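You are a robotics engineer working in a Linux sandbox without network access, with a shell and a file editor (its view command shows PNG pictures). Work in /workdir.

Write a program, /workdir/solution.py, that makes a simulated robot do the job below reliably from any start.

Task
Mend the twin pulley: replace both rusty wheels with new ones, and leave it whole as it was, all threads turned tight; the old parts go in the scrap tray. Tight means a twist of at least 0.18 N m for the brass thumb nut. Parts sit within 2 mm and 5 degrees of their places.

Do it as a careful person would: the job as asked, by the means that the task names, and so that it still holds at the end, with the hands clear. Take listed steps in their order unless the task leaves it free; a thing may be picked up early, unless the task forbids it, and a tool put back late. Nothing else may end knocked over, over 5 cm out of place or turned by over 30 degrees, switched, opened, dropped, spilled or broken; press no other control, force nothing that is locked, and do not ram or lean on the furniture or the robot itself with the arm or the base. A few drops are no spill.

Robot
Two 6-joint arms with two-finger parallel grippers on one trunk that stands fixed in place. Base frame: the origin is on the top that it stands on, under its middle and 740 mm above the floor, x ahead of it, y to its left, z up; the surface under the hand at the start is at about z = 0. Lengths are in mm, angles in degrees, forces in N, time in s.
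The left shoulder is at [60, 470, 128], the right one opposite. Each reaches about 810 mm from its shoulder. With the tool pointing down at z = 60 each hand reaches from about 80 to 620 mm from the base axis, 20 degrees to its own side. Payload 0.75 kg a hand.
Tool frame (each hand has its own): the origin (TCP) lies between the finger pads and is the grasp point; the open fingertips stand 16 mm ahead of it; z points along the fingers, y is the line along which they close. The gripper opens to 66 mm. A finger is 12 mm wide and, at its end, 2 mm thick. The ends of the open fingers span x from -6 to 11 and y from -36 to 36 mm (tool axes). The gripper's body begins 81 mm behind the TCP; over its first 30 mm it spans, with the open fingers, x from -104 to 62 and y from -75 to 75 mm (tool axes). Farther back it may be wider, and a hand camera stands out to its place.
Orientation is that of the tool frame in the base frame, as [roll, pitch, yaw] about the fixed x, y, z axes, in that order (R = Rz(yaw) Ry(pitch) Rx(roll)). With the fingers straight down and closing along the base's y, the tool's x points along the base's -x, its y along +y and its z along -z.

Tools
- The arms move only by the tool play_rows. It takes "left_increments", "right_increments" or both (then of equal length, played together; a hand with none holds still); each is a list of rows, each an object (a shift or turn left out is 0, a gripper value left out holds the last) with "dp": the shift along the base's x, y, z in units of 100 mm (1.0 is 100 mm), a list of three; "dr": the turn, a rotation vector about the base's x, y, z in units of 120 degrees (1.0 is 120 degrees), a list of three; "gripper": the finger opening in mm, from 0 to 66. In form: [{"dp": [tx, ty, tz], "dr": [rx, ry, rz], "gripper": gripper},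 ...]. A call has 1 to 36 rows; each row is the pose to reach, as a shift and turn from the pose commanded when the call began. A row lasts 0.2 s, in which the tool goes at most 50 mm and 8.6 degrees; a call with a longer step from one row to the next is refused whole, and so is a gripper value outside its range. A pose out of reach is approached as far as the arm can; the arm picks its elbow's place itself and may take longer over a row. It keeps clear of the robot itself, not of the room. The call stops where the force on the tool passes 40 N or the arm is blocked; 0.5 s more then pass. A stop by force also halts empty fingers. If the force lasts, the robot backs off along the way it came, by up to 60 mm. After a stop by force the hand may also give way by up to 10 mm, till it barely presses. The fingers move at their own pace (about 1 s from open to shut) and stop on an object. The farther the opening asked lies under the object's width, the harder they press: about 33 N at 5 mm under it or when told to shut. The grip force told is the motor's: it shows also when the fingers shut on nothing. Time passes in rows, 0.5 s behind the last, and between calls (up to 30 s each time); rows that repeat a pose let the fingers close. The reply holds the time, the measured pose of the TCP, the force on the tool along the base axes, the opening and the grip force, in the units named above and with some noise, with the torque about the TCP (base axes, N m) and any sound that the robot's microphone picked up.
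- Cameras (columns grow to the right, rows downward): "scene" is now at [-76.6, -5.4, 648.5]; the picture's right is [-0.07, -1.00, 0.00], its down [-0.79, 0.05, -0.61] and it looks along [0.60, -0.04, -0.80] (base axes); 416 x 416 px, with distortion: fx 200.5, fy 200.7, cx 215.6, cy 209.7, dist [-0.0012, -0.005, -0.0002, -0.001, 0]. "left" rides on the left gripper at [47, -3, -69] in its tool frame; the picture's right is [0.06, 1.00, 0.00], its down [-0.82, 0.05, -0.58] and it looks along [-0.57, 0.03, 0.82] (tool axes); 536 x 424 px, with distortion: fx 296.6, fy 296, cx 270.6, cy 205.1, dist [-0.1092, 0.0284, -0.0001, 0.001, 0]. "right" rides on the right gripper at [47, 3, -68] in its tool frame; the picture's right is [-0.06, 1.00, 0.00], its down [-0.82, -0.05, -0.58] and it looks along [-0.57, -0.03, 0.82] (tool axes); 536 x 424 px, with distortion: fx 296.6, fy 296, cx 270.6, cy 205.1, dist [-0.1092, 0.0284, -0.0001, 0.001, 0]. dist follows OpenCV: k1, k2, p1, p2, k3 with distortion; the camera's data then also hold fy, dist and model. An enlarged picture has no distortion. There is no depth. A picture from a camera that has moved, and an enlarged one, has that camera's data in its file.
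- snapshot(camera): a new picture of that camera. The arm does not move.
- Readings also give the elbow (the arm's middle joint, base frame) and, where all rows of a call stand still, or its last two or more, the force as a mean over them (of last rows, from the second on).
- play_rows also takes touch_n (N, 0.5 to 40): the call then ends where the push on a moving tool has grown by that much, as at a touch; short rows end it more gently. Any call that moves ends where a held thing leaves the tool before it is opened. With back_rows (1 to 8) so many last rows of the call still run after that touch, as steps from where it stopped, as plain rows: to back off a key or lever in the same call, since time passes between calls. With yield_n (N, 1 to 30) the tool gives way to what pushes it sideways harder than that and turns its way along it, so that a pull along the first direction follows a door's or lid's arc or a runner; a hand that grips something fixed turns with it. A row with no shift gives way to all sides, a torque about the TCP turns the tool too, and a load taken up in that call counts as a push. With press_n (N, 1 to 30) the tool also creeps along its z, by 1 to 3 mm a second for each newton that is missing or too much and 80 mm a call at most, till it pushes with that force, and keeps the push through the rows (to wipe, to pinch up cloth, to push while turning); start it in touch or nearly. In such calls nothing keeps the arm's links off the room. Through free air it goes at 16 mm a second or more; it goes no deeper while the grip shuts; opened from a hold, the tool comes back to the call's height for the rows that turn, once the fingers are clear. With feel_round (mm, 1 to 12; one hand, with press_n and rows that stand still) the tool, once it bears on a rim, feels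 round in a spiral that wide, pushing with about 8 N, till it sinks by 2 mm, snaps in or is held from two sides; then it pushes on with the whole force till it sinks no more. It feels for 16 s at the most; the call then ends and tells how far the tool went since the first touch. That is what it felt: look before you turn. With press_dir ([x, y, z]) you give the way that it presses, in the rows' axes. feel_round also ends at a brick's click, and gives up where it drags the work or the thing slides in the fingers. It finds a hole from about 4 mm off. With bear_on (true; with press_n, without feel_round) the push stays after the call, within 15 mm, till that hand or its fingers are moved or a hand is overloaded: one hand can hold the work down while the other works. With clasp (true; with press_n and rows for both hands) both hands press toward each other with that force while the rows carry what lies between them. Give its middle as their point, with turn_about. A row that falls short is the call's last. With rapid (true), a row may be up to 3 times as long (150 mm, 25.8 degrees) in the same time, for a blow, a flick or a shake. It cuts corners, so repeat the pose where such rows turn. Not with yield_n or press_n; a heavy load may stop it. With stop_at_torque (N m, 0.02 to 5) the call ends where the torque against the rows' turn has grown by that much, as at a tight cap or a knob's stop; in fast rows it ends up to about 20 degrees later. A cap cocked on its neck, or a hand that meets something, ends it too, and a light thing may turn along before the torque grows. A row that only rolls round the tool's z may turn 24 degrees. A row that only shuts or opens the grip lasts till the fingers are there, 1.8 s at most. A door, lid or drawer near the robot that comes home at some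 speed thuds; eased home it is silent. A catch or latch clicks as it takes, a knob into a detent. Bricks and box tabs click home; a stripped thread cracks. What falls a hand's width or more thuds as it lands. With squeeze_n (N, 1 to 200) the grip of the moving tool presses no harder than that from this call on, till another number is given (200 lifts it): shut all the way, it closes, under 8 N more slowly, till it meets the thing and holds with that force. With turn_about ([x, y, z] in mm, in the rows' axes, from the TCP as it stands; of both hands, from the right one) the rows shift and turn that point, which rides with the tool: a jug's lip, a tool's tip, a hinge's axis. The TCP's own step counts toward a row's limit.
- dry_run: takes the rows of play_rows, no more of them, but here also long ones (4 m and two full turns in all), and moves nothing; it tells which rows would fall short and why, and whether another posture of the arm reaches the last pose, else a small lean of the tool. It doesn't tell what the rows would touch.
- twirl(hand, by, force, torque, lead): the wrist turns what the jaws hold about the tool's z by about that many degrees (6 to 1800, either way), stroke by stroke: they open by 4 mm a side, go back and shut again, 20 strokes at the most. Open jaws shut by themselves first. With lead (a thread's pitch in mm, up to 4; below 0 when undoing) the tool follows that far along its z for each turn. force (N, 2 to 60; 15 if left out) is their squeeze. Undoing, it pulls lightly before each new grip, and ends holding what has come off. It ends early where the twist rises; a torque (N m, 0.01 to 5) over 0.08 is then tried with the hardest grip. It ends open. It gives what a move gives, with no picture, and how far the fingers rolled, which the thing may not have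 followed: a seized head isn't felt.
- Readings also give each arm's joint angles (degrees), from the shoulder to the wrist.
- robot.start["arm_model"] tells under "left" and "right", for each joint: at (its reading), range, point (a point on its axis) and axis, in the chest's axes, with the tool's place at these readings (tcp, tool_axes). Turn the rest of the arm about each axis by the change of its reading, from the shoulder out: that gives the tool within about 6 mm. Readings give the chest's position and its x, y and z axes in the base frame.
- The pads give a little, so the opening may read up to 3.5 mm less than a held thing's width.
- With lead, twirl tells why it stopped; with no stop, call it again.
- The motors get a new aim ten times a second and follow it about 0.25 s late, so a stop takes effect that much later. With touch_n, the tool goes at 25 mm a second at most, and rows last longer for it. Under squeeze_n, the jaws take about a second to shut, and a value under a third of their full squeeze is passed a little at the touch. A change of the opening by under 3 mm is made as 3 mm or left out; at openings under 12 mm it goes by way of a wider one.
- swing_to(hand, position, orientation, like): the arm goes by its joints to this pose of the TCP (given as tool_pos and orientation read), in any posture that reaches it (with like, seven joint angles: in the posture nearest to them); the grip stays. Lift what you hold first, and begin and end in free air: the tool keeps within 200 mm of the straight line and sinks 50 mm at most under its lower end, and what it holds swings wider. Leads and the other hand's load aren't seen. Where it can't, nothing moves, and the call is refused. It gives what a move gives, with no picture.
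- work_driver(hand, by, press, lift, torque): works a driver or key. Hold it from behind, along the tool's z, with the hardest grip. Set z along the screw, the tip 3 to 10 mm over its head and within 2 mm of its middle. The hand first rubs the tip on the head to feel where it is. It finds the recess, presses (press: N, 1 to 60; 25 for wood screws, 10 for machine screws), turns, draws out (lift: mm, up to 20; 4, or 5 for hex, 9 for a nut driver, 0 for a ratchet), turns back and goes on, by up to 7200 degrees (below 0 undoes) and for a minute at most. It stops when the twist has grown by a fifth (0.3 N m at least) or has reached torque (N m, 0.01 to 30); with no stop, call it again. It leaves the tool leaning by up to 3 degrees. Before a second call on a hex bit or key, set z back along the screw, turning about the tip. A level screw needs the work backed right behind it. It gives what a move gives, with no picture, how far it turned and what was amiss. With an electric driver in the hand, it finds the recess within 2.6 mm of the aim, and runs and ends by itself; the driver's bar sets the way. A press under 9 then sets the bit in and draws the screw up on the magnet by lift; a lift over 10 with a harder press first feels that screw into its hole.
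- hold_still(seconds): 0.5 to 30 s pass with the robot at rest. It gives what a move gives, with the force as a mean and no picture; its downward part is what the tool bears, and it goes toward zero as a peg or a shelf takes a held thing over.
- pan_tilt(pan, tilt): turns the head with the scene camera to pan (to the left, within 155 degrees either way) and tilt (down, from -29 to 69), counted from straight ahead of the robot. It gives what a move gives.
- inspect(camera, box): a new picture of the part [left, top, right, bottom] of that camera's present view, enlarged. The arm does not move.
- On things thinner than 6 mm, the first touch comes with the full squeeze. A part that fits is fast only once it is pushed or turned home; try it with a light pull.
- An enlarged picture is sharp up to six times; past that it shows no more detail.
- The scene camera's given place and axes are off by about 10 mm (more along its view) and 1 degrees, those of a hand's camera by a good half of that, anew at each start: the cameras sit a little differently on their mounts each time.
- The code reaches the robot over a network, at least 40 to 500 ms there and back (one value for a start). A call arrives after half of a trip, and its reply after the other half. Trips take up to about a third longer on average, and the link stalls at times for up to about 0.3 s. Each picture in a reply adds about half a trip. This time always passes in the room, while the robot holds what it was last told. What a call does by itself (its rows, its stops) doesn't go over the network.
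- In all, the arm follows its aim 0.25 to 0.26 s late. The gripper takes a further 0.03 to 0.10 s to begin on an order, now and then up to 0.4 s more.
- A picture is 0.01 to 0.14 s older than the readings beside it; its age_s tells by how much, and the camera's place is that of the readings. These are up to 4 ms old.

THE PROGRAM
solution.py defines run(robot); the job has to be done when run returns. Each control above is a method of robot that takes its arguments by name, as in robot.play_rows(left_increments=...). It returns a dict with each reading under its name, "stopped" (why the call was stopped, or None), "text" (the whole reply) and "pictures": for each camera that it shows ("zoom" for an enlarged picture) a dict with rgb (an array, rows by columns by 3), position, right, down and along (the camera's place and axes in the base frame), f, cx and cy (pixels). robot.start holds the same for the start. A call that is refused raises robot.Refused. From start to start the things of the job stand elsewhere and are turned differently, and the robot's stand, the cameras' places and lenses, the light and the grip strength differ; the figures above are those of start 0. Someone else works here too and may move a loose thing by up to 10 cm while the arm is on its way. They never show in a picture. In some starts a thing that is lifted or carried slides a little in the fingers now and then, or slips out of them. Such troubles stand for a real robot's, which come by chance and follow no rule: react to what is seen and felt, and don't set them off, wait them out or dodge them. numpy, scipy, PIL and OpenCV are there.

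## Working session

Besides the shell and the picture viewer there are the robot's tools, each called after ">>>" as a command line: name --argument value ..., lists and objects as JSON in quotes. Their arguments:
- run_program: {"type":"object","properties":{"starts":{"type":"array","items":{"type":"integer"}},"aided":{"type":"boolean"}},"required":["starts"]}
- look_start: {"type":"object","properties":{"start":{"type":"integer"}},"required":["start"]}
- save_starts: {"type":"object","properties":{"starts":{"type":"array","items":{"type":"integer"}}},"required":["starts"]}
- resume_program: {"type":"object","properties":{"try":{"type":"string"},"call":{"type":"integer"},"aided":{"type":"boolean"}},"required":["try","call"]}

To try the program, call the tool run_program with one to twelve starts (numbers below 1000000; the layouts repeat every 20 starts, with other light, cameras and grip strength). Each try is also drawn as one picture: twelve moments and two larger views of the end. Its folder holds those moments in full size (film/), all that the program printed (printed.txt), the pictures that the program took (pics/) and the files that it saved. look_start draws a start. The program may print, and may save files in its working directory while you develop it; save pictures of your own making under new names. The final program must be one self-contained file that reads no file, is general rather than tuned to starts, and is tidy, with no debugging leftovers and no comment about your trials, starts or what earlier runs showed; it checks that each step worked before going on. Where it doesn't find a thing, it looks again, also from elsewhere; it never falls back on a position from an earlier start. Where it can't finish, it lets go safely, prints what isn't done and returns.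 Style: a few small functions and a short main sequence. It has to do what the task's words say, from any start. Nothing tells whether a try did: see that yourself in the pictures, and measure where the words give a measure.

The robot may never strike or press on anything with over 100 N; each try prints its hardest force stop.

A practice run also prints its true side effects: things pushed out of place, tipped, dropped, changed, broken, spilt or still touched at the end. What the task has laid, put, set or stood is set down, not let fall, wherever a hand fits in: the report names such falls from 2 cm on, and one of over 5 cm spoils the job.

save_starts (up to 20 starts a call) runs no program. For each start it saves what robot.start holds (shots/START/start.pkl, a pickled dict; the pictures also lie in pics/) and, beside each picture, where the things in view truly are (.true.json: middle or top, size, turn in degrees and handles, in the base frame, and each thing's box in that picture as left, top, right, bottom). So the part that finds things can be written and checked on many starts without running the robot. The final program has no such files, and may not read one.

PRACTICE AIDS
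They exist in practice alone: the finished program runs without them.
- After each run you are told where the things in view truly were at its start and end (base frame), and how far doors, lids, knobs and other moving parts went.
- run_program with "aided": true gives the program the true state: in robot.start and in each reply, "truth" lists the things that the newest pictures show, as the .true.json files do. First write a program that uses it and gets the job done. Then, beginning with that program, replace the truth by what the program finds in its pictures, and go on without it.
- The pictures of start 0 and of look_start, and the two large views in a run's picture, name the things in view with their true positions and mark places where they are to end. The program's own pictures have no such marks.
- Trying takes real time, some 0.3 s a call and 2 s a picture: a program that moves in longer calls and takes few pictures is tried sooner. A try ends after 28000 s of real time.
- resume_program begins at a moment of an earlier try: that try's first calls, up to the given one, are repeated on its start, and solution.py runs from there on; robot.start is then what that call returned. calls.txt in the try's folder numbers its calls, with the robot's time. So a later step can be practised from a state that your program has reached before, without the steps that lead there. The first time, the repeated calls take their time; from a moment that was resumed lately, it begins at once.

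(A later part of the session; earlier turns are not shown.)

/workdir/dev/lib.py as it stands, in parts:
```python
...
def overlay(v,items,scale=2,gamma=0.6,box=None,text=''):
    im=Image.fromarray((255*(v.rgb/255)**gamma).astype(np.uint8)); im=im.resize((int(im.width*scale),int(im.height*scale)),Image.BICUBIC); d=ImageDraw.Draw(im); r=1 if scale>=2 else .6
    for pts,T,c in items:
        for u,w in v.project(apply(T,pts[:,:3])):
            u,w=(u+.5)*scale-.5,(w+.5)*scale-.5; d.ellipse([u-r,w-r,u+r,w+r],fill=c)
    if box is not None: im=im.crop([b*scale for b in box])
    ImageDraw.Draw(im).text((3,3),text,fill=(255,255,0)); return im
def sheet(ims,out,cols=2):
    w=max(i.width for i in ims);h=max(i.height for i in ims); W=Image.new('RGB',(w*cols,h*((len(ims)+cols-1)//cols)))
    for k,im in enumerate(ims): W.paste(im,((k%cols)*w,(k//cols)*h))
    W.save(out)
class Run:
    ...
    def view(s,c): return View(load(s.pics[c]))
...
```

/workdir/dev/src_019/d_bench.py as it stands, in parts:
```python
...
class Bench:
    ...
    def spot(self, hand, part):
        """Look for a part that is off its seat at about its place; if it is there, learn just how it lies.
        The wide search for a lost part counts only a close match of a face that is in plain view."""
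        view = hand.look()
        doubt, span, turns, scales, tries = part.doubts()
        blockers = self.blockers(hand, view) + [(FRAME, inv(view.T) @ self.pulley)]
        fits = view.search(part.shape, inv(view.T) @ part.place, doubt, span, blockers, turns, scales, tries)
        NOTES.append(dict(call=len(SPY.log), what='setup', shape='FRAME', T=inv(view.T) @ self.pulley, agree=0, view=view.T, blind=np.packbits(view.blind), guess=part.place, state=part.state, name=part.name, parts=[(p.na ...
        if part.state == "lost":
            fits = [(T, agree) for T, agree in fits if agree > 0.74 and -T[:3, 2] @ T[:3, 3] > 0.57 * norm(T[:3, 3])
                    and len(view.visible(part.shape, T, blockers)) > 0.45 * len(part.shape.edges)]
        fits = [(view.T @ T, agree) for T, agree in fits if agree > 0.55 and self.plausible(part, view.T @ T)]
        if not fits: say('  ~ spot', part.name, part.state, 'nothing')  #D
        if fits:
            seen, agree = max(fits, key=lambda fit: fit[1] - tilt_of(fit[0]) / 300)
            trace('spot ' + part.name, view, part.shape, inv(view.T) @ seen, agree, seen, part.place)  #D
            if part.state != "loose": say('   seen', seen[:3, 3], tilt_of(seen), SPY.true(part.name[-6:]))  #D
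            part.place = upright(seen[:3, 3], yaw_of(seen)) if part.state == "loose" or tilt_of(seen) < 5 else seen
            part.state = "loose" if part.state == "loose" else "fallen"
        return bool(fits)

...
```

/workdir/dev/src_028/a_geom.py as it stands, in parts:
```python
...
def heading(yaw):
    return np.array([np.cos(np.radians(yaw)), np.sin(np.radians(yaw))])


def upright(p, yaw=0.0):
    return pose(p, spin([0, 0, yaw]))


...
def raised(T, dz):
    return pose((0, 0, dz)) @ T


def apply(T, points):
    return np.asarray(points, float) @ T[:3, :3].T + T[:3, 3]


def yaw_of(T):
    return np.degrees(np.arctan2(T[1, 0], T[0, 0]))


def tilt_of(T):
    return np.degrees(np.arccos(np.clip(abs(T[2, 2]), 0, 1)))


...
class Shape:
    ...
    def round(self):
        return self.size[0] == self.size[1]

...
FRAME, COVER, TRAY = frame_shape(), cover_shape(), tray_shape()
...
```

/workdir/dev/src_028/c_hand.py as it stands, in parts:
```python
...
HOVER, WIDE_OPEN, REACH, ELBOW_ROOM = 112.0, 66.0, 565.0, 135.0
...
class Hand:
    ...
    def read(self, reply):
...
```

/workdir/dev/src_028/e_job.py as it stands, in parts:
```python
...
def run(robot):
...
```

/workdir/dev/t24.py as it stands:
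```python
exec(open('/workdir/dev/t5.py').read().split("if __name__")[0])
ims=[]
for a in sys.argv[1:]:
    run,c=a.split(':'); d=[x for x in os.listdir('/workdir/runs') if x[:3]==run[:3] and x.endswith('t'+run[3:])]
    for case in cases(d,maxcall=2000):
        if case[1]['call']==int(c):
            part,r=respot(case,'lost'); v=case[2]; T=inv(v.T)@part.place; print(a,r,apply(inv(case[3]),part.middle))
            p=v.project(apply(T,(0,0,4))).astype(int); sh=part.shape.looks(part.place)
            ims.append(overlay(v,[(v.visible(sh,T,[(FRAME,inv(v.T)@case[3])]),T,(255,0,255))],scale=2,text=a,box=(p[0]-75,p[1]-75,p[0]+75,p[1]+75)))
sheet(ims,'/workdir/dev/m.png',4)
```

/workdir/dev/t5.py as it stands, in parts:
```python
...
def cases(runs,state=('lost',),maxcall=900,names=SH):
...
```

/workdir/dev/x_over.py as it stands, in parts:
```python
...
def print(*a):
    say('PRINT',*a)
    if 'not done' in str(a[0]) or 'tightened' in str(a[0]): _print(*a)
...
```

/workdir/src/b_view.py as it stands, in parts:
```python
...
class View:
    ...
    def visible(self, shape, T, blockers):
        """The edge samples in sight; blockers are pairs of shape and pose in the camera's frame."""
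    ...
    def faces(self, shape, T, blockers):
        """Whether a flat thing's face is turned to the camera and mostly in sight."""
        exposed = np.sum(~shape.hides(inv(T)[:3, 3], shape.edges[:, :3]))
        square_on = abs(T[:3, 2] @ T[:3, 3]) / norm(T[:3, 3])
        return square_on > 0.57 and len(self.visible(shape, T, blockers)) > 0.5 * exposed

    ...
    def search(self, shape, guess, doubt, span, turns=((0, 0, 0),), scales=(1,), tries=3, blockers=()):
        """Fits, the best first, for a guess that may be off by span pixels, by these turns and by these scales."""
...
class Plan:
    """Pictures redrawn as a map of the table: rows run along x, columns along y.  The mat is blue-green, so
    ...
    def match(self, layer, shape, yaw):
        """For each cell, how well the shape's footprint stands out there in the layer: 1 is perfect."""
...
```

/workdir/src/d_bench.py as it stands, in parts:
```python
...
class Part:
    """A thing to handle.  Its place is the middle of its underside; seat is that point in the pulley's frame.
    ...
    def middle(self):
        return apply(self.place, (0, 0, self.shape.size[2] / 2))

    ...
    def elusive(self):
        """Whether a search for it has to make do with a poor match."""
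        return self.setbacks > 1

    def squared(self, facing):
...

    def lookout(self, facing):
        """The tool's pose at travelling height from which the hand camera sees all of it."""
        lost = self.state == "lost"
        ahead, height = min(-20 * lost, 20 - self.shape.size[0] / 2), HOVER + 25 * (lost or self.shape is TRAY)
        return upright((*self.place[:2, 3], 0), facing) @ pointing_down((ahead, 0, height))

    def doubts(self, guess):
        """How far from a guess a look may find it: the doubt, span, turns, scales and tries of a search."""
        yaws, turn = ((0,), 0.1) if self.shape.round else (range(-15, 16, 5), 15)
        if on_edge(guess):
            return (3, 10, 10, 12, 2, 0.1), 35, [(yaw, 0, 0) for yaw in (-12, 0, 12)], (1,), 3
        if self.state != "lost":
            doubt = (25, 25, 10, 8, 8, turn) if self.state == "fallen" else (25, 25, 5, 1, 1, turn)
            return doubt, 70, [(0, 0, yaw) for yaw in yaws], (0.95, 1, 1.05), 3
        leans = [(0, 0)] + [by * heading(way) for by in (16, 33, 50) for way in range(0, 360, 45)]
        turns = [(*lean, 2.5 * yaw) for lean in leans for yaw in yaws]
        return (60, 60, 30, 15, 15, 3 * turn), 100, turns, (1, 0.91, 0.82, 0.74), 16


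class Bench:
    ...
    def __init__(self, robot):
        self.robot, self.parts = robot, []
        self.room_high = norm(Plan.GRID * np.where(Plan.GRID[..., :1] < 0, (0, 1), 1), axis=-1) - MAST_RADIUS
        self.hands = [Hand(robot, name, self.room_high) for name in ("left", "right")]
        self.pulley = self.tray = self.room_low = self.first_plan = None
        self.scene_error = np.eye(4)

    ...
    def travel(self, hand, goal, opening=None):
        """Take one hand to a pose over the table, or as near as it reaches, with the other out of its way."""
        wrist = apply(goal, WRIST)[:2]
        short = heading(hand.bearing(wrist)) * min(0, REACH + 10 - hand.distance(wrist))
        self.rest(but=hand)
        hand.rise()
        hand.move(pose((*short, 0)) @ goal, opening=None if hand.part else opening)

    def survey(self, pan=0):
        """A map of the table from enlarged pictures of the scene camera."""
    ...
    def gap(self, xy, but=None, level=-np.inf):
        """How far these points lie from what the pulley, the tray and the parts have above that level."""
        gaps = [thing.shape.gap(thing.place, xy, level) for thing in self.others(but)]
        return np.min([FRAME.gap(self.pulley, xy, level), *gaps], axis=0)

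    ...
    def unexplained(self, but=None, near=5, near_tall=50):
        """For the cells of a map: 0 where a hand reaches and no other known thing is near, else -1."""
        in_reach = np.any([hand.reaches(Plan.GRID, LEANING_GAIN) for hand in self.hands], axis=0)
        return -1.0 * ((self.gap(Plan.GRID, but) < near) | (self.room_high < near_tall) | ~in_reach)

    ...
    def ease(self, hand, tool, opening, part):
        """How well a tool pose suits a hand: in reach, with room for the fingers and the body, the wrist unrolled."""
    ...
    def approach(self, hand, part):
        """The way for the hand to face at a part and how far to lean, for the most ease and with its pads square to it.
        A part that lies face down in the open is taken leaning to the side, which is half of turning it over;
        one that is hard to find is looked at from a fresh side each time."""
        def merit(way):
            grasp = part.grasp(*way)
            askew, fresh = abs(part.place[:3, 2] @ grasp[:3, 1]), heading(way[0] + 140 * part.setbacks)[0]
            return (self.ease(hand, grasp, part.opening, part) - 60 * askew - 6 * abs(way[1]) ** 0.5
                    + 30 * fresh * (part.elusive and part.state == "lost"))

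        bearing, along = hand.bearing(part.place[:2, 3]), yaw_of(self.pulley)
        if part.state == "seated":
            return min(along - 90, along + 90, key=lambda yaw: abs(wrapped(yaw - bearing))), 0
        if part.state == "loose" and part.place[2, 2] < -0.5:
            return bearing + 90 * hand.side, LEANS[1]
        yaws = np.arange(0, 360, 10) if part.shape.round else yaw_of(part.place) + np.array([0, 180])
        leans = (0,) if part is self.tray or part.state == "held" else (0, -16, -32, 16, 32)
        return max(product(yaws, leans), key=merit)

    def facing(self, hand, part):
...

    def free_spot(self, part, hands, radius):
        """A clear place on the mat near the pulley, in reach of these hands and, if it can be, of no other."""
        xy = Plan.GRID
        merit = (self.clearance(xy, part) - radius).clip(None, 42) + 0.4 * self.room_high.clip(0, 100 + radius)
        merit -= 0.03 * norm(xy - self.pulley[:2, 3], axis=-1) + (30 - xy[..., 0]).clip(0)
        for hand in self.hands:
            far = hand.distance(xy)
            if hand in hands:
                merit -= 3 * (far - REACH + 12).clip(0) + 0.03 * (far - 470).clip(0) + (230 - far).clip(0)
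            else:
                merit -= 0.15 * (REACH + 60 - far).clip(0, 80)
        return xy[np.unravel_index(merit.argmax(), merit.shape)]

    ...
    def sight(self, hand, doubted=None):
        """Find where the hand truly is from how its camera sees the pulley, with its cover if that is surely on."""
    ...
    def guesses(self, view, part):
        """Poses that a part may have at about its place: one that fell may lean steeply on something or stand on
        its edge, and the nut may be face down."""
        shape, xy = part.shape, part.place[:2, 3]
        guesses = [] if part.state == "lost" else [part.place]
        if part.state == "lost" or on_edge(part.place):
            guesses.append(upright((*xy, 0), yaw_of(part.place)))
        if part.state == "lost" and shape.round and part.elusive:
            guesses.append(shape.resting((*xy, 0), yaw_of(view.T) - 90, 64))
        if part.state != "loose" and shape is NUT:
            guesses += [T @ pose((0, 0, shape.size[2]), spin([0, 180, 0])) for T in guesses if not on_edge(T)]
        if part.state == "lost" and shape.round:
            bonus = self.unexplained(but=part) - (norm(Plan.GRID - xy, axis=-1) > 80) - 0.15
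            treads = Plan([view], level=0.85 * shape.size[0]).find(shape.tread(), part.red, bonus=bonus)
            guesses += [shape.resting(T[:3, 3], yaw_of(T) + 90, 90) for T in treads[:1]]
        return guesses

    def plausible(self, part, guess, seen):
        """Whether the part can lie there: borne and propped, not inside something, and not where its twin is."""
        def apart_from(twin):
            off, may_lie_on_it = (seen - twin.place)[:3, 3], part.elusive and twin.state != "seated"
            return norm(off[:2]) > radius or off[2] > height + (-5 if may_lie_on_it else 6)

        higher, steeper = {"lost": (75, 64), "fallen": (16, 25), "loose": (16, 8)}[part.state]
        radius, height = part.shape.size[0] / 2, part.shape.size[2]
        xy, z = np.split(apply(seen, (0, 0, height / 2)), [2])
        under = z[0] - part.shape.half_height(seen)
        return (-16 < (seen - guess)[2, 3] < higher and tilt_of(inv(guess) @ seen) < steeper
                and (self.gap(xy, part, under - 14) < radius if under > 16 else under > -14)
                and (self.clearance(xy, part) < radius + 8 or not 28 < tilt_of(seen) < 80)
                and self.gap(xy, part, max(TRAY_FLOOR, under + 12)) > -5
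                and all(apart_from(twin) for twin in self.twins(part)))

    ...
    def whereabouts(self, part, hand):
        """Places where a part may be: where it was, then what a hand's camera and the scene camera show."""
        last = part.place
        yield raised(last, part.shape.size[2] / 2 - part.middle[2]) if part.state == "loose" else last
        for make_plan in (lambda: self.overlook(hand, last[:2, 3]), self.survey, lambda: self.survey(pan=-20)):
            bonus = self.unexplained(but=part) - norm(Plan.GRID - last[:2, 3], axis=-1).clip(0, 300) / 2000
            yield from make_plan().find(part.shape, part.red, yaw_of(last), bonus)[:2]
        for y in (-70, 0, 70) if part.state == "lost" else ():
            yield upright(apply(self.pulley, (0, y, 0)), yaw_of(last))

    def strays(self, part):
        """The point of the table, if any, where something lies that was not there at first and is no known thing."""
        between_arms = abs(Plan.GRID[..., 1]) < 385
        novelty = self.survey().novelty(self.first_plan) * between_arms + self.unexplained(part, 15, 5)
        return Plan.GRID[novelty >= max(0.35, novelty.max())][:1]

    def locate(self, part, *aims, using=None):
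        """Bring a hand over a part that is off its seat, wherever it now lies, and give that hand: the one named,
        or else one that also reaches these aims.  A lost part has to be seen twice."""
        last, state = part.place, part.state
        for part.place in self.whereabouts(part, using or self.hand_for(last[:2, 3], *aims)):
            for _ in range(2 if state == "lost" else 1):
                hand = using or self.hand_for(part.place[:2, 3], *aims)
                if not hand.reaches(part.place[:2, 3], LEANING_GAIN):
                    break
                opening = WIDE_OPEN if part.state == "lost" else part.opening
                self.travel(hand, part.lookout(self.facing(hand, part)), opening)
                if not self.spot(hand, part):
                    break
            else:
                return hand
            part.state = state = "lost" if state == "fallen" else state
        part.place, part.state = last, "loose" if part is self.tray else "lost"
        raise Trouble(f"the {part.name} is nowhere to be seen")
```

```bash
cd /workdir; cat dev/t26.py; echo ----; cat dev/t5.py; echo ----; cat dev/t12.py; echo ---; cat dev/lib.py; ls runs | awk -F_ '{print $1}' | uniq -c | tr '\n' ' '; du -sh runs
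```

```text
exec(open('/workdir/dev/t5.py').read().split("if __name__")[0])
def allway(case):
    d,n,v,pul,tr,B=case; sh=SH[n['name']]
    if v.T[2,3]<175 or v.T[2,3]>250: return
    xy=n['guess'][:2,3]
    if FRAME.gap(pul,xy)>10: return
    bl=[(FRAME,inv(v.T)@pul)]+[(SH[a],inv(v.T)@p) for a,s,p in n['parts'] if s=='seated']
    fits=[]
    for yaw in range(0,360,45):
        g=sh.resting((*xy,24),yaw,72)
        turns=[(a,b,0) for a in (-15,0,15) for b in (-16,0,16)]
        fits+=v.search(sh,inv(v.T)@g,(8,60,60,12,12,.1),90,turns,(1,),2,bl)
    fits.sort(key=lambda f:-f[1]); out=[]
    on=[(p,t) for p,t in tr if FRAME.gap(pul,p[:2])<0 and t>40 and v.shows(v.project(apply(inv(v.T),p)))]
    best={}
    for T,a in fits:
        s=v.T@T; m=apply(s,(0,0,sh.size[2]/2)); e=min([norm(m-p) for p,t in on]+[999])
        best.setdefault(e<9,f'{a:.2f} t{tilt_of(s):.0f} sl{np.degrees(np.arccos(abs(T[:3,2]@T[:3,3])/norm(T[:3,3]))):.0f} {apply(inv(pul),m)}')
    return f"{d} {n['call']} {[t for p,t in on]} TRUE {best.get(True)} | FALSE {best.get(False)}"
def whole(run): return [r for r in map(allway,cases([run],maxcall=2000,names=('new wheel','rusty wheel'))) if r][-7:]
with Pool(2) as p:
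    for r in sum(p.map(whole,['030_start214','030_start215','030_start220','030_start223']),[]): print(r)
----
exec(open('/workdir/dev/lib.py').read())
from multiprocessing import Pool
np.set_printoptions(precision=0)
SH={'brass thumb nut':NUT,'cover plate':COVER,'steel collar':COLLAR,'rusty wheel':WHEEL,'new wheel':WHEEL}
class SPY: log=[]; true=staticmethod(lambda n:None)
NOTES=[]; GOT=[]
def trace(what,view,shape,T,agree,new,old): GOT.append(agree)
class Rb: pass
def bench_of(R):
    rb=Rb(); rb.start=dict(R.start,pictures={c:load(glob.glob(R.dir+f'/pics/000_{c}.png')[0]) for c in('left','right','scene')}); return Bench(rb)
def cases(runs,state=('lost',),maxcall=900,names=SH):
    for d in runs:
        R=Run(d); P=np.array([t['centre'] for t in R.start['truth'] if 'nut' in t['name']][0]); P[2]=0; last=[]; B=bench_of(R)
        for n in R.notes:
            if n['what']=='setup' and n['state'] in state and n['call']<maxcall and n['name'] in names:
                key=(n['name'],*np.round(n['guess'][:2,3]/15),round(n['view'][2,3]/15))
                if key in last: continue
                last.append(key)
                v=R.view(n['call']); v.T=n['view']; v.blind=np.unpackbits(n['blind']).reshape(v.blind.shape); pul=v.T@n['T']
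                tr=[(apply(pul,np.array(t['centre'])-P),t['tilt']) for t in R.log[n['call']-1][2]['truth'] if n['name'][-9:] in t['name'] and 'centre' in t]
                B.room_low=np.full(Plan.GRID.shape[:2],100.); lf=[t for t in R.start['truth'] if 'leaflet' in t['name']]
                ty=[x['new'] for x in R.notes if x['what']=='spot scrap tray' and x['call']<=n['call']]
                B.tray=Part('tray',TRAY,place=upright((*ty[-1][:2,3],0),yaw_of(ty[-1])) if ty else upright(apply(pul,(-10,310,0)),90))
                yield d[:3]+d[-3:],n,v,pul,tr,B
def respot(case,state):
    d,n,v,pul,tr,B=case; part=Part(n['name'],SH[n['name']],red='rusty' in n['name'],place=n['guess'],state=state)
    B.pulley=pul; B.parts=[Part(a,SH[a],place=p,state=s) for a,s,p in n['parts'] if p is not n['guess'] and not np.allclose(p,n['guess'])]+[part]
    h=B.hands[0]; h.look=lambda:v
    if not B.spot(h,part): return part,None
    e,tilt=min([(norm(part.middle-p),t) for p,t in tr]+[(999,0)])
    return part,f"{'OK ' if e<14 else 'FALSE'} e{e:.0f} a{GOT[-1]:.2f} tilt{np.degrees(np.arccos(part.place[2,2].clip(-1,1))):.0f}/{tilt} z{part.middle[2]:.0f}"
def work(case):
    d,n,v,pul,tr,B=case
    if n['view'][2,3]<175: return
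    inview=[(int(norm(v.project(apply(inv(v.T),p))-v.project(apply(inv(v.T),n['guess'][:3,3])))),t) for p,t in tr if v.shows(v.project(apply(inv(v.T),p))) and not any(s=='seated' and norm(q[:3,3]-p)<9 and a==n['name'] for a,s,q in n['parts'])]
    part,r=respot(case,'lost')
    if r or any(i<100 for i,_ in inview): return f"{d} {n['call']} {n['name'][-6:]} {inview} {r}"
if __name__=='__main__':
    C=list(cases(sys.argv[1:])); print(len(C))
    with Pool(2) as p:
        for l in p.map(work,C):
            if l: print(l)
----
exec(open('/workdir/dev/t5.py').read().split("if __name__")[0])
from collections import Counter
def work2(case):
    d,n,v,pul,tr,B=case
    pix=lambda p:v.project(apply(inv(v.T),p))
    twins=[q for a,s,q in n['parts'] if a==n['name'] and not np.allclose(q,n['guess'])]
    tr=[(p,t) for p,t in tr if not any(norm(q[:2,3]-p[:2])<19 and abs(q[2,3]+5-p[2])<9 for q in twins)]
    inview=[(p,t) for p,t in tr if v.shows(pix(p)) and norm(pix(p)-pix(n['guess'][:3,3]))<110]
    part,r=respot((d,n,v,pul,tr,B),'lost')
    if not r: return d,n['call'],n['name'][-6:],'MISS' if inview else 'none',[t for p,t in inview]
    e,t=min([(norm(part.middle[:2]-p[:2]),t) for p,t in tr]+[(999,0)]); got=np.degrees(np.arccos(part.place[2,2].clip(-1,1)))
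    dt=abs(got-t) if part.shape is NUT and not 70<t<110 else abs(min(got,180-got)-min(t,180-t))
    return d,n['call'],n['name'][-6:],'FALSE' if e>24 else 'OK' if dt<22 else 'TILT',(int(e),int(got),t,round(GOT[-1],2))
runs=sorted(d for d in os.listdir('/workdir/runs') if '021'<=d[:3]<='026')
def whole(run): return [work2(c) for c in cases([run],maxcall=700) if c[1]['view'][2,3]>175 and c[4]]
with Pool(2,maxtasksperchild=4) as p: res=sum(p.map(whole,runs,chunksize=1),[])
pickle.dump(res,open('/workdir/dev/'+sys.argv[1]+'.pkl','wb'))
print(len(res),Counter(r[3] for r in res))
if len(sys.argv)>2:
    old=pickle.load(open('/workdir/dev/'+sys.argv[2]+'.pkl','rb'))
    for a,b in zip(old,res):
        if a[3]!=b[3]: print(*a,'->',*b[3:])
---
import json,pickle,sys,glob,os
from PIL import Image, ImageDraw
for _f in sorted(glob.glob('/workdir/src/[a-z]_*.py')): exec(open(_f).read())
def say(*a): pass
def trace(*a): pass
np.set_printoptions(precision=2,suppress=True,linewidth=200)
def load(path):
    d=json.load(open(path[:-4]+'.json')); d['rgb']=np.array(Image.open(path).convert('RGB')); return d
def overlay(v,items,scale=2,gamma=0.6,box=None,text=''):
    im=Image.fromarray((255*(v.rgb/255)**gamma).astype(np.uint8)); im=im.resize((int(im.width*scale),int(im.height*scale)),Image.BICUBIC); d=ImageDraw.Draw(im); r=1 if scale>=2 else .6
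    for pts,T,c in items:
        for u,w in v.project(apply(T,pts[:,:3])):
            u,w=(u+.5)*scale-.5,(w+.5)*scale-.5; d.ellipse([u-r,w-r,u+r,w+r],fill=c)
    if box is not None: im=im.crop([b*scale for b in box])
    ImageDraw.Draw(im).text((3,3),text,fill=(255,255,0)); return im
def sheet(ims,out,cols=2):
    w=max(i.width for i in ims);h=max(i.height for i in ims); W=Image.new('RGB',(w*cols,h*((len(ims)+cols-1)//cols)))
    for k,im in enumerate(ims): W.paste(im,((k%cols)*w,(k//cols)*h))
    W.save(out)
class Run:
    def __init__(s,d):
        s.dir=glob.glob('/workdir/runs/'+d+'*')[0]; s.__dict__.update(pickle.load(open(s.dir+'/log.pkl','rb')))
        files=sorted([f for f in glob.glob(s.dir+'/pics/*.png') if not os.path.basename(f).startswith('000_')],key=lambda f:int(os.path.basename(f).split('_')[0]))
        s.pics=dict(zip([i+1 for i,(n,k,r) in enumerate(s.log) if n in('snapshot','inspect')],files))
    def view(s,c): return View(load(s.pics[c]))
    def show(s,c,**k):
        v=s.view(c); N=[n for n in s.notes if n['call']==c and (n['what']!='setup' or k.pop('setup',0))]
        return overlay(v,[(v.visible(globals()[n['shape']],n['T'],()),n['T'],(0,255,0) if 'FRAME' in n['shape'] else (255,0,255)) for n in N],text=f"{c} "+' '.join(f"{n['what']} {n['agree']:.2f}" for n in N),**k)
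      1 002       1 003       1 004       1 005       1 006       3 007       1 008       1 009       2 010       2 011       2 012       4 013       1 014       4 015       4 016       8 017      12 018       8 019      12 020       8 021       8 022       6 023       5 024      12 025      10 026      10 027      12 028      12 029       8 030 7.9G	runs
```

```bash
cd /workdir; grep -l novelty dev/*.py; ls -t dev/*.py | head -5; cat $(grep -l novelty dev/t*.py | tail -1); for s in 213 214 220 216; do echo == $s; cat runs/030_start$s/printed.txt | head -12; done
```

```text
dev/final_029.py
dev/sol_026.py
dev/t10.py
dev/t26.py
dev/x_over.py
dev/t25.py
dev/t24.py
dev/t23.py
exec(open('/workdir/dev/lib.py').read())
np.set_printoptions(precision=0)
ims=[]
for arg in sys.argv[1:]:
    run,lo=arg.split(':'); R=Run(run); lo=int(lo)
    S=[i+1 for i,(n,k,r) in enumerate(R.log) if n=='pan_tilt' and k['pan']==0]
    first,now=S[1],[s for s in S if s>lo][0]
    A,B=(Plan([R.view(s+k) for k in range(1,7)]) for s in (first,now))
    N=B.novelty(A); M=N.copy(); out=[]
    for _ in range(6):
        c=np.unravel_index(M.argmax(),M.shape); out.append(f'{Plan.GRID[c]}:{M[c]:.2f}'); M[norm(Plan.GRID-Plan.GRID[c],axis=-1)<45]=0
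    print(arg,' '.join(out))
    im=np.hstack([np.exp(B.colour).clip(0,255),np.repeat((N*400).clip(0,255)[...,None],3,-1)])[::-1,::-1]
    ims.append(Image.fromarray(im.astype(np.uint8)))
sheet(ims,'/workdir/dev/m.png',2)
== 213
225 415 rusty FAIL (131, 264, 25, 90)  6 e to be seen
== 214
225 264 rusty OK (-64, -35, 15, 25)  
281 342 rusty OK (67, -93, 5, 180)  
360 394 rusty OK (-65, 6, 5, 180)  
410 447 rusty OK (10, 27, 61, 179)  
466 674 new w FAIL (-17, -55, 49, 90) g 6 e to be seen
== 220
217 272 rusty OK (114, -66, 6, 180) LL 1 der the hand
290 355 rusty OK (-80, -8, 6, 0)  
370 554 rusty FAIL (-13, 36, 51, 59)  6 e to be seen
== 216
FAIL early set_aside
```

```bash
cd /workdir; cat > dev/t27.py <<'E'
exec(open('/workdir/dev/lib.py').read())
from multiprocessing import Pool
np.set_printoptions(precision=0)
def nov(s,earlier,mode):
    near = np.ones((3, 3), np.uint8)
    colour = s.colour - np.median((s.colour - earlier.colour)[s.seen], axis=0)
    change = np.maximum(colour - cv2.dilate(earlier.colour, near), cv2.erode(earlier.colour, near) - colour).max(-1)
    new = ((change - 0.06) / 0.1).clip(0, 1) * s.seen * earlier.seen
    if mode: new=new*cv2.dilate(s.filled.astype(np.float32),near)
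    return cv2.GaussianBlur(new, (0, 0), 2.5) - cv2.GaussianBlur(new, (0, 0), 10)
def work(run):
    R=Run(run); out=[]
    S=[i+1 for i,(n,k,r) in enumerate(R.log) if n=='pan_tilt' and k['pan']==0]
    if len(S)<3 or 'truth' not in R.start: return []
    A=Plan([R.view(S[1]+k) for k in range(1,7)]); last=-999
    for now in S[2:]:
        if now-last<120: continue
        last=now
        B=Plan([R.view(now+k) for k in range(1,7)])
        T={}
        for k in range(1,7):
            for t in R.log[now+k-1][2].get('truth',[]):
                if 'centre' in t: T[(t['name'],*map(int,t['centre']))]=t
        pts=[(np.array(t['centre'][:2]),t) for t in T.values()]
        G=Plan.GRID
        reach=(np.minimum(norm(G-(60,470),axis=-1),norm(G-(60,-470),axis=-1)))
        ok=(reach<660)&(reach>125)&(G[...,0]>-60)
        for t in R.start['truth']:
            c=np.array(t.get('centre',t.get('top',(999,999)))[:2])
            if 'nut' in t['name']: ok&=norm(G-c,axis=-1)>135
            if 'tray' in t['name']: ok&=norm(G-c,axis=-1)>115
            if 'new' in t['name']: ok&=norm(G-c,axis=-1)>50
        row=[]
        for mode in (0,1):
            N=nov(B,A,mode)*ok
            far=np.ones(ok.shape,bool); tr=[]
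            for c,t in pts:
                if not any(w in t['name'] for w in ('wheel','nut','collar','cover')): continue
                near=norm(G-c,axis=-1)<(90 if 'cover' in t['name'] else 45); far&=~near
                if 60<t['tilt']<120 and (ok&(norm(G-c,axis=-1)<8)).any(): tr.append(f"{t['name'][-5:]}{N[near].max():.2f}")
            M=N*far; c=np.unravel_index(M.argmax(),M.shape)
            row.append(f"{G[c]}:{M[c]:.2f} {' '.join(tr)}")
        out.append(f'{run[:3]}{run[-3:]} {now} '+' | '.join(row))
    return out
runs=sorted(d for d in os.listdir('/workdir/runs') if '021'<=d[:3]<='030' and d[:3]!='029')
with Pool(2,maxtasksperchild=4) as p:
    for l in sum(p.map(work,runs,chunksize=1),[]): print(l)
E
timeout 560 python3 dev/t27.py
```

```text
021161 143 [ 522. -651.]:0.52  | [ 522. -651.]:0.53 
021162 276 [243. 465.]:0.64  | [ 606. -690.]:0.48 
021162 411 [249. 468.]:0.61 b nut0.44 | [ 570. -720.]:0.58 b nut0.44
021162 708 [246. 465.]:0.64 b nut0.35 | [ 636. -720.]:0.55 b nut0.35
021163 328 [ 540. -720.]:0.43  | [ 540. -720.]:0.43 
021164 237 [ 576. -654.]:0.45  | [ 576. -654.]:0.45 
021164 481 [ 672. -717.]:0.38 b nut0.75 | [ 672. -717.]:0.38 b nut0.74
021164 631 [ 666. -720.]:0.53  | [ 666. -720.]:0.53 
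021164 756 [ 669. -720.]:0.56  | [ 669. -720.]:0.56 
021164 903 [ 666. -720.]:0.58  | [ 666. -720.]:0.58 
021166 187 [468. 612.]:0.58  | [468. 615.]:0.56 
021166 371 [534. 639.]:0.56  | [534. 639.]:0.56 
021167 143 [312. 501.]:0.56 b nut0.76 | [141. 585.]:0.63 b nut0.73
022168 310 [ 540. -720.]:0.68  | [ 255. -297.]:0.21 
022168 639 [258. 519.]:0.56  | [ 540. -300.]:0.29 
022168 766 [ 537. -720.]:0.57 b nut0.73 | [ 324. -294.]:0.52 b nut0.73
022168 919 [ 543. -720.]:0.66  | [306. 141.]:0.42 
022168 1062 [261. 474.]:0.53  | [306. 141.]:0.42 
022169 312 [ 201. -543.]:0.62 ollar0.52 | [ 633. -720.]:0.55 ollar0.26
022169 435 [ 567. -672.]:0.46 ollar0.36 | [ 567. -672.]:0.46 ollar0.31
022169 559 [ 633. -720.]:0.54 ollar0.36 | [ 633. -720.]:0.54 ollar0.31
022169 797 [306. 540.]:0.56 ollar0.36 | [378. 417.]:0.49 ollar0.32
022169 920 [ 495. -642.]:0.59 ollar0.36 b nut0.57 | [ 495. -642.]:0.59 ollar0.33 b nut0.58
022169 1040 [348. 135.]:0.74  | [351. 138.]:0.77 
022169 1197 [ 678. -273.]:0.54 ollar0.36 | [ 651. -720.]:0.54 ollar0.32
022170 314 [ 279. -426.]:0.43  | [ 279. -426.]:0.25 
022170 658 [528. 639.]:0.58  | [ 621. -501.]:0.60 
022170 789 [528. 639.]:0.58  | [ 621. -501.]:0.59 
022171 436 [ 165. -222.]:0.74  | [ 165. -222.]:0.72 
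022171 567 [ 165. -222.]:0.73  | [ 165. -222.]:0.71 
022171 695 [ 165. -222.]:0.74  | [ 165. -222.]:0.72 
022171 833 [ 162. -222.]:0.72  | [ 165. -222.]:0.71 
022171 960 [ 165. -222.]:0.73  | [ 165. -222.]:0.72 
022172 333 [417. 639.]:0.73  | [417. 639.]:0.74 
022172 488 [297. 525.]:0.64  | [ 597. -717.]:0.46 
022172 629 [297. 522.]:0.67  | [ 519. -681.]:0.57 
022172 920 [315. 180.]:0.71  | [318. 183.]:0.66 
023172 187 [297. 522.]:0.65  | [ 600. -720.]:0.56 
023172 308 [297. 522.]:0.64  | [ 600. -720.]:0.56 
023172 693 [ 597. -720.]:0.60  | [ 597. -720.]:0.60 
023174 481 [240. 564.]:0.65  | [ 594. -720.]:0.58 
023175 598 [195. 156.]:0.76  | [195. 156.]:0.77 
023176 231 [ 621. -720.]:0.58  | [ 618. -720.]:0.62 
023176 351 [ 621. -720.]:0.57 ollar0.48 | [ 618. -720.]:0.61 ollar0.20
023177 364 [510. 639.]:0.54  | [510. 639.]:0.54 
024178 446 [ 519. -642.]:0.59  | [ 519. -642.]:0.59 
024179 339 [354. 516.]:0.64  | [258. 144.]:0.41 
024180 459 [501. 639.]:0.60  | [501. 639.]:0.60 
024181 232 [ 528. -651.]:0.56  | [ 528. -651.]:0.56 
024181 357 [ 522. -645.]:0.58  | [ 522. -645.]:0.58 
024181 557 [510. 639.]:0.66  | [ 519. -645.]:0.56 
024182 349 [474. 639.]:0.74  | [474. 639.]:0.74 
024182 649 [474. 639.]:0.68  | [474. 639.]:0.68 
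026184 214 [ 621. -720.]:0.61  | [ 621. -720.]:0.61 
026184 359 [ 648. -720.]:0.59  | [ 648. -720.]:0.59 
026184 582 [ 627. -720.]:0.59  | [ 627. -720.]:0.59 
026184 706 [ 648. -720.]:0.59  | [ 648. -720.]:0.59 
026184 846 [414. 360.]:0.52  | [414. 360.]:0.52 
026184 986 [ 645. -720.]:0.58  | [ 645. -720.]:0.58 
026184 1114 [ 645. -720.]:0.60  | [ 645. -720.]:0.60 
026184 1259 [462. 639.]:0.72  | [462. 639.]:0.72 
026185 217 [501. 639.]:0.71  | [501. 639.]:0.71 
026187 164 [330. 549.]:0.57 b nut0.76 | [123. 579.]:0.47 b nut0.77
026188 309 [ 576. -720.]:0.50  | [ 576. -720.]:0.50 
026189 290 [ 606. -672.]:0.48  | [ 606. -672.]:0.48 
026189 418 [ 606. -672.]:0.48  | [ 606. -672.]:0.48 
026190 412 [246. 453.]:0.65  | [267. 153.]:0.39 
026191 278 [ 507. -624.]:0.54  | [ 516. -720.]:0.47 
026191 426 [ 507. -624.]:0.48  | [ 606. -669.]:0.46 
026191 554 [ 507. -624.]:0.51  | [ 513. -720.]:0.44 
026191 689 [ 513. -627.]:0.47  | [ 606. -669.]:0.46 
027186 407 [ 537. -669.]:0.59  | [ 537. -669.]:0.59 
027186 537 [ 636. -720.]:0.57  | [ 636. -720.]:0.57 
030213 232 [264. 582.]:0.57 wheel0.56 | [399. 531.]:0.63 wheel0.63
030213 361 [261. 582.]:0.59 wheel0.57 | [399. 531.]:0.64 wheel0.63
030214 474 [558. 639.]:0.62  | [558. 639.]:0.62 
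030214 606 [306. 483.]:0.62  | [561. 639.]:0.61 
030215 362 [507. 639.]:0.64  | [507. 639.]:0.64 
030215 492 [303. 486.]:0.59  | [ 522. -693.]:0.55 
030216 169 [ 597. -720.]:0.59  | [ 597. -720.]:0.59 
030216 293 [ 534. -693.]:0.28  | [ 537. -696.]:0.19 
030217 419 [ 618. -720.]:0.50 wheel0.71 | [ 618. -720.]:0.50 wheel0.72
030217 804 [ 441. -147.]:0.52 wheel0.55 | [ 435. -150.]:0.55 wheel0.57
030220 378 [588. 639.]:0.61  | [ 561. -720.]:0.62 
030220 502 [588. 639.]:0.62  | [588. 639.]:0.62 
030223 524 [153. 318.]:0.32  | [156. 321.]:0.30 
030223 647 [153. 318.]:0.35 wheel0.62 | [156. 321.]:0.33 wheel0.65
030223 842 [153. 318.]:0.36  | [153. 318.]:0.33 
```

```bash
cd /workdir; cp -r src dev/src_030; python3 - <<'E'
p='src/d_bench.py'; s=open(p).read()
def rep(a,b):
    global s
    assert s.count(a)==1,a
    s=s.replace(a,b)
rep('''        """Whether a search for it has to make do with a poor match."""
        return self.setbacks > 1
''','''        """Whether it is lost, and a search for it has to try harder and make do with a poor match."""
        return self.state == "lost" and self.setbacks > 1
''')
rep('''    def lookout(self, facing):
        """The tool's pose at travelling height from which the hand camera sees all of it."""
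        lost = self.state == "lost"
        ahead, height = min(-20 * lost, 20 - self.shape.size[0] / 2), HOVER + 25 * (lost or self.shape is TRAY)
''','''    def lookout(self, facing, back=0):
        """The tool's pose at travelling height from which the hand camera sees all of it."""
        lost = self.state == "lost"
        ahead, height = min(-20 * lost - back, 20 - self.shape.size[0] / 2), HOVER + 25 * (lost or self.shape is TRAY)
''')
rep("(1, 0.91, 0.82, 0.74), 16","(1, 0.91, 0.82, 0.74, 0.67), 16")
rep('''        self.robot, self.parts = robot, []
''','''        self.robot, self.parts, self.looks = robot, [], 0
''')
rep('''        """The way for the hand to face at a part and how far to lean, for the most ease and with its pads square to it.
        A part that lies face down in the open is taken leaning to the side, which is half of turning it over;
        one that is hard to find is looked at from a fresh side each time."""
        def merit(way):
            grasp = part.grasp(*way)
            askew, fresh = abs(part.place[:3, 2] @ grasp[:3, 1]), heading(way[0] + 140 * part.setbacks)[0]
            return (self.ease(hand, grasp, part.opening, part) - 60 * askew - 6 * abs(way[1]) ** 0.5
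                    + 30 * fresh * (part.elusive and part.state == "lost"))
''','''        """The way for the hand to face at a part and how far to lean: with ease, its pads square to the part and its
        face in sight.  One that lies face down in the open is taken leaning to the side, which half turns it over."""
        def merit(way):
            grasp, axis = part.grasp(*way), part.place[:3, 2]
            askew, averted = abs(axis @ grasp[:3, 1]), axis[2] * axis[:2] @ heading(way[0])
            return self.ease(hand, grasp, part.opening, part) - 60 * askew - 20 * averted - 6 * abs(way[1]) ** 0.5
''')
rep('''    def free_spot(self''','''    def lookout(self, hand, part):
        """Where to look at a part from: at one that is hard to find, from a fresh side and slant each time."""
        if not part.elusive:
            return part.lookout(self.facing(hand, part))
        self.looks += 1
        poses = [part.lookout(yaw, back=60 * (self.looks % 2)) for yaw in range(0, 360, 15)]
        fresh = heading(137.5 * self.looks)
        return max(poses, key=lambda T: self.ease(hand, T, WIDE_OPEN, part) + 30 * fresh @ T[:2, 0])

    def free_spot(self''')
rep('''if part.state == "lost" and shape.round and part.elusive:''','''if part.elusive and shape.round:''')
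rep('''{"lost": (75, 64),''','''{"lost": (80, 64),''')
rep('''        yield raised(last, part.shape.size[2] / 2 - part.middle[2]) if part.state == "loose" else last
''','''        yield raised(last, part.shape.size[2] / 2 - part.middle[2]) if part.state == "loose" else last
        yield from [last] * 2 * part.elusive
''')
rep('''        for y in (-70, 0, 70) if part.state == "lost" else ():
            yield upright(apply(self.pulley, (0, y, 0)), yaw_of(last))
''','''        if part.state == "lost":
            for xy in (*self.strays(part), *apply(self.pulley, [(0, y, 0) for y in (-70, 0, 70)])[:, :2]):
                yield upright((*xy, 0), yaw_of(last))
''')
rep('''        """The point of the table, if any, where something lies that was not there at first and is no known thing."""
        between_arms = abs(Plan.GRID[..., 1]) < 385
        novelty = self.survey().novelty(self.first_plan) * between_arms + self.unexplained(part, 15, 5)
''','''        """The point of the table, if any, where something lies that was not there at first and is no known thing,
        nor a resting arm or its shadow."""
        plan, aside = self.survey(), abs(Plan.GRID[..., 1])
        trust = np.where(aside < 385, 1, plan.filled * (aside < 495))
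        novelty = plan.novelty(self.first_plan) * trust + self.unexplained(part, 15, 5)
''')
rep('''self.travel(hand, part.lookout(self.facing(hand, part)), opening)''','''self.travel(hand, self.lookout(hand, part), opening)''')
open(p,'w').write(s)
E
grep -n elusive src/*.py | cut -c1-170; python3 dev/brief.py 030_start216 150 180; python3 dev/t24.py 030216:163 2>&1 | tail -3
```

```text
src/d_bench.py:31:    def elusive(self):
src/d_bench.py:189:        if not part.elusive:
src/d_bench.py:258:        if part.elusive and shape.round:
src/d_bench.py:271:            off, may_lie_on_it = (seen - twin.place)[:3, 3], part.elusive and twin.state != "seated"
src/d_bench.py:288:        bar = (0.58 if part.elusive else 0.74) if wide else 0.55
src/d_bench.py:318:        yield from [last] * 2 * part.elusive
[150] set down nut [29.6 -152.7 0.1] 0.00 0.00 0.77 [-0.6 -2.9 3.7]
[156] line [0.8 -0. ] 6.47 0.67
[161] take cover plate 32.30 [-23.9 0.6 16.4] [-0.3 0.6 0.7]
[162] stopped stopped in row 9 (right hand): the held thing left the tool []
[163] PRINT the cover plate slipped in the right hand
[165] ~ spot cover plate lost nothing
    ~~~~~^^^^^^^^^^^^^^^^^^^^^^^^^^^^
  File "<string>", line 17, in sheet
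ValueError: max() iterable argument is empty
```

```bash
cd /workdir; python3 - <<'E'
p='src/d_bench.py'; s=open(p).read()
a='part.elusive and twin.state != "seated"'
assert a in s
s=s.replace(a,'part.setbacks > 1 and twin.state != "seated"')
open(p,'w').write(s)
E
python3 dev/brief.py 030_start216 163 330 | grep spot | head -20; python3 dev/t24.py 030216:165 2>&1 | tail -3
```

```text
[165] ~ spot cover plate lost nothing
[184] ~ spot cover plate lost nothing
[186] ~ spot cover plate lost nothing
[188] ~ spot cover plate lost nothing
[190] ~ spot cover plate lost nothing
[209] ~ spot cover plate lost nothing
[211] ~ spot cover plate lost nothing
[213] ~ spot cover plate lost nothing
[223] ~ spot cover plate lost nothing
[242] ~ spot cover plate lost nothing
[244] ~ spot cover plate lost nothing
[246] ~ spot cover plate lost nothing
[256] ~ spot cover plate lost nothing
[275] ~ spot cover plate lost nothing
[277] ~ spot cover plate lost nothing
[279] ~ spot cover plate lost nothing
[289] ~ spot cover plate lost nothing
[308] ~ spot cover plate lost nothing
[310] ~ spot cover plate lost nothing
[312] ~ spot cover plate lost nothing
030216:165 None [1. 0. 4.]
```

```bash
cd /workdir; cat > dev/t28.py <<'E'
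exec(open('/workdir/dev/t5.py').read().split("if __name__")[0])
ims=[]
for case in list(cases(['030_start216'],maxcall=2000))[:4]:
    d,n,v,pul,tr,B=case
    print(n['call'],[ (apply(inv(pul),p),t) for p,t in tr],[(t['yaw']) for t in Run(d[:3]+'_start216').log[n['call']-1][2]['truth'] if 'cover' in t['name']],yaw_of(n['guess']),yaw_of(pul))
    part=Part(n['name'],COVER,place=n['guess'],state='lost'); g=n['guess']
    bl=[(FRAME,inv(v.T)@pul)]
    fits=v.search(COVER,inv(v.T)@g,*part.doubts(g),bl)
    for T,a in fits[:3]: print('   ',round(a,2),apply(inv(pul)@v.T@T,(0,0,4)),tilt_of(v.T@T),yaw_of(v.T@T),v.faces(COVER,T,bl))
    T=fits[0][0]
    ims.append(overlay(v,[(v.visible(COVER,T,bl),T,(255,0,255))],scale=1,text=str(n['call'])))
sheet(ims,'/workdir/dev/m.png',2)
E
python3 dev/t28.py
```

```text
165 [(array([ 0.,  3., 69.]), 18)] [-90.0] 86.86551536487966 -3.000000000000001
    0.54 [ 0. 42. 56.] 29.5789847600315 88.61151557658397 False
    0.33 [31. 10. 31.] 47.1361140979546 90.03451923344913 False
    0.27 [-22.  33.  25.] 42.49165612107185 61.96455512830093 False
184 [(array([ 0.,  3., 69.]), 18)] [-90.0] 86.86551536487966 -3.000000000000001
    0.49 [ 13. -17.  32.] 17.80775796031027 84.11931524755332 False
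    0.41 [ -2. -49.  43.] 5.221466465049986 88.44484033265857 True
    0.4 [ -1. -37.  25.] 9.561172654063801 90.66751197701208 False
188 [(array([ 0.,  3., 69.]), 18)] [-90.0] 86.86551536487966 -2.999999999999999
    0.43 [-23.  43.   2.] 4.837991283783396 57.21530969790978 False
    0.31 [ 11. 106.  54.] 11.440313254236974 88.84003179846823 True
    0.29 [ 14. 118.  42.] 5.591322256139595 85.55930719473847 True
```

View /workdir/dev/m.png

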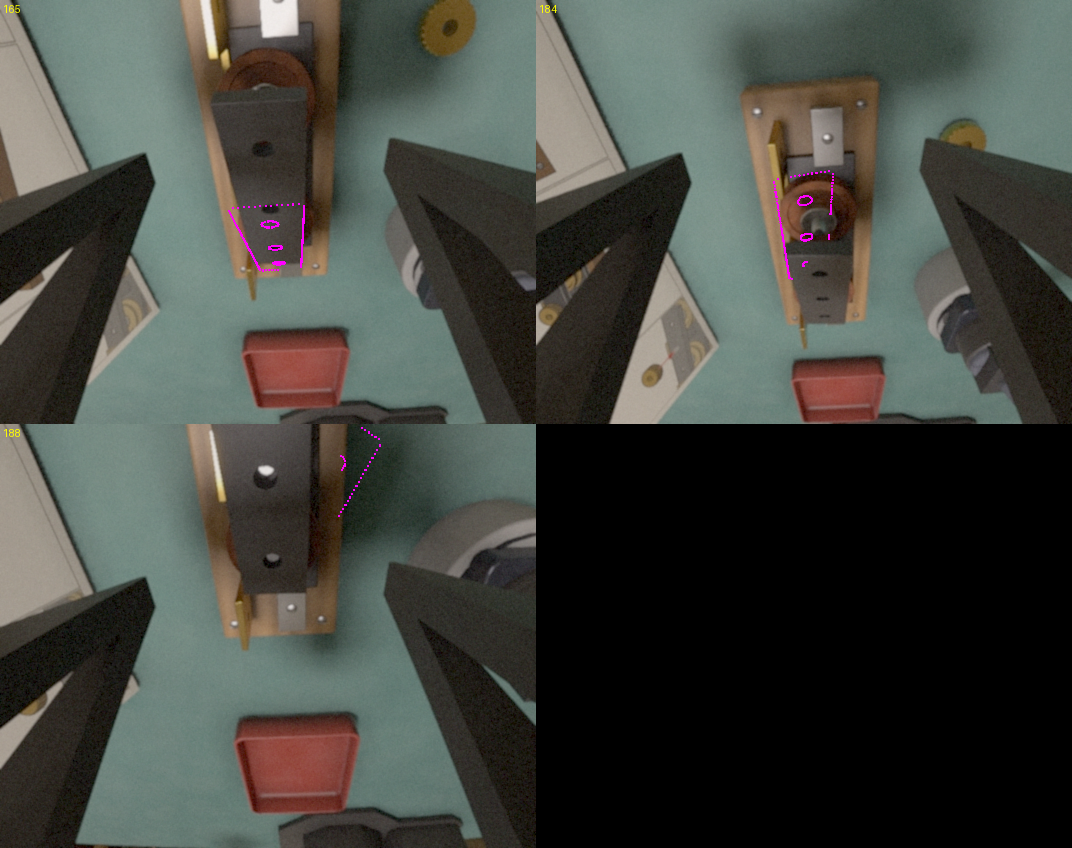

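```bash
cd /workdir; python3 - <<'E'
p='src/d_bench.py'; s=open(p).read()
def rep(a,b):
    global s
    assert s.count(a)==1,a
    s=s.replace(a,b)
rep("(1, 0.91, 0.82, 0.74, 0.67), 16","(1, 0.91, 0.82, 0.74), 16")
rep('''        """Poses that a part may have at about its place: one that fell may lean steeply on something or stand on
        its edge, and the nut may be face down."""''','''        """Poses that a part may have at about its place: one that fell may lie on top of the pulley, lean steeply
        on something or stand on its edge, and the nut may be face down."""''')
rep('''        if part.elusive and shape.round:
''','''        if part.elusive and FRAME.gap(self.pulley, xy) < 20:
            guesses.append(upright((*xy, 50), yaw_of(part.place)))
        if part.elusive and shape.round:
''')
rep('''{"lost": (80, 64),''','''{"lost": (75, 64),''')
open(p,'w').write(s)
E
cat > dev/t28.py <<'E'
exec(open('/workdir/dev/t5.py').read().split("if __name__")[0])
for case in list(cases(['030_start216'],maxcall=2000))[:4]:
    d,n,v,pul,tr,B=case
    part=Part(n['name'],COVER,place=n['guess'],state='lost'); g=raised(n['guess'],50)
    bl=[(FRAME,inv(v.T)@pul)]
    fits=v.search(COVER,inv(v.T)@g,*part.doubts(g),bl)
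    print(n['call'],apply(inv(pul),g[:3,3]))
    for T,a in fits[:3]: print('   ',round(a,2),apply(inv(pul)@v.T@T,(0,0,4)),tilt_of(v.T@T),yaw_of(v.T@T),v.faces(COVER,T,bl))
E
python3 dev/t28.py
```

```text
165 [ 1.  0. 50.]
    0.93 [ 0.  3. 70.] 17.901725646348922 87.33910707822648 True
    0.6 [ 0.  9. 67.] 20.029511638457144 87.08142655354281 True
    0.57 [ 1.  2. 72.] 10.134221144647283 86.57284992086747 True
184 [  0. -70.  50.]
    0.69 [  4. -33.  81.] 17.21810707241203 87.3937645333805 False
    0.6 [  7. -74. 103.] 10.386935081827465 85.63237073795045 True
    0.51 [  7. -69. 102.] 9.68727865349506 85.02528981696285 True
188 [-0. 70. 50.]
    0.72 [-44.  51. 165.] 20.242788609923988 105.76206237312887 False
    0.7 [-3. 41. 56.] 18.588580712841257 87.2572934862598 True
    0.51 [-2. 37. 67.] 20.04321588674084 86.48425551329173 True
```

```bash
cd /workdir; sed -i 's/if part.elusive and FRAME.gap(self.pulley, xy) < 20:/if part.state == "lost" and FRAME.gap(self.pulley, xy) < 20:/' src/d_bench.py; timeout 570 python3 dev/t12.py v5 v2
```

```text
371 Counter({'OK': 173, 'none': 134, 'MISS': 35, 'FALSE': 20, 'TILT': 9})
021161 158 mb nut none [] -> FALSE (194, 17, 130, np.float64(0.78))
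021166 367 mb nut MISS [72] -> TILT (20, 9, 72, np.float64(0.75))
022169 329 collar none [] -> FALSE (222, 29, 90, np.float64(0.75))
023172 183 collar none [] -> FALSE (999, 35, 0, np.float64(0.96))
```

```bash
cd /workdir; python3 - <<'E'
p='src/d_bench.py'; s=open(p).read()
def rep(a,b):
    global s
    assert s.count(a)==1,a
    s=s.replace(a,b)
rep('if part.state == "lost" and FRAME.gap(self.pulley, xy) < 20:','if part.state == "lost" and shape is COVER:')
rep('''one that fell may lie on top of the pulley, lean steeply
        on something or stand on its edge, and the nut may be face down."""''','''after a fall the cover may lie on the pins, a disc may lean
        steeply on something or stand on its edge, and the nut may be face down."""''')
open(p,'w').write(s)
p='dev/x_over.py'; s=open(p).read()
s=s.replace("SEED=0","SEED=1")
open(p,'w').write(s)
E
./build.sh dev/x_over.py; awk 'length>120' src/*.py | grep -v '#D'
```

```text
1591 solution.py
```

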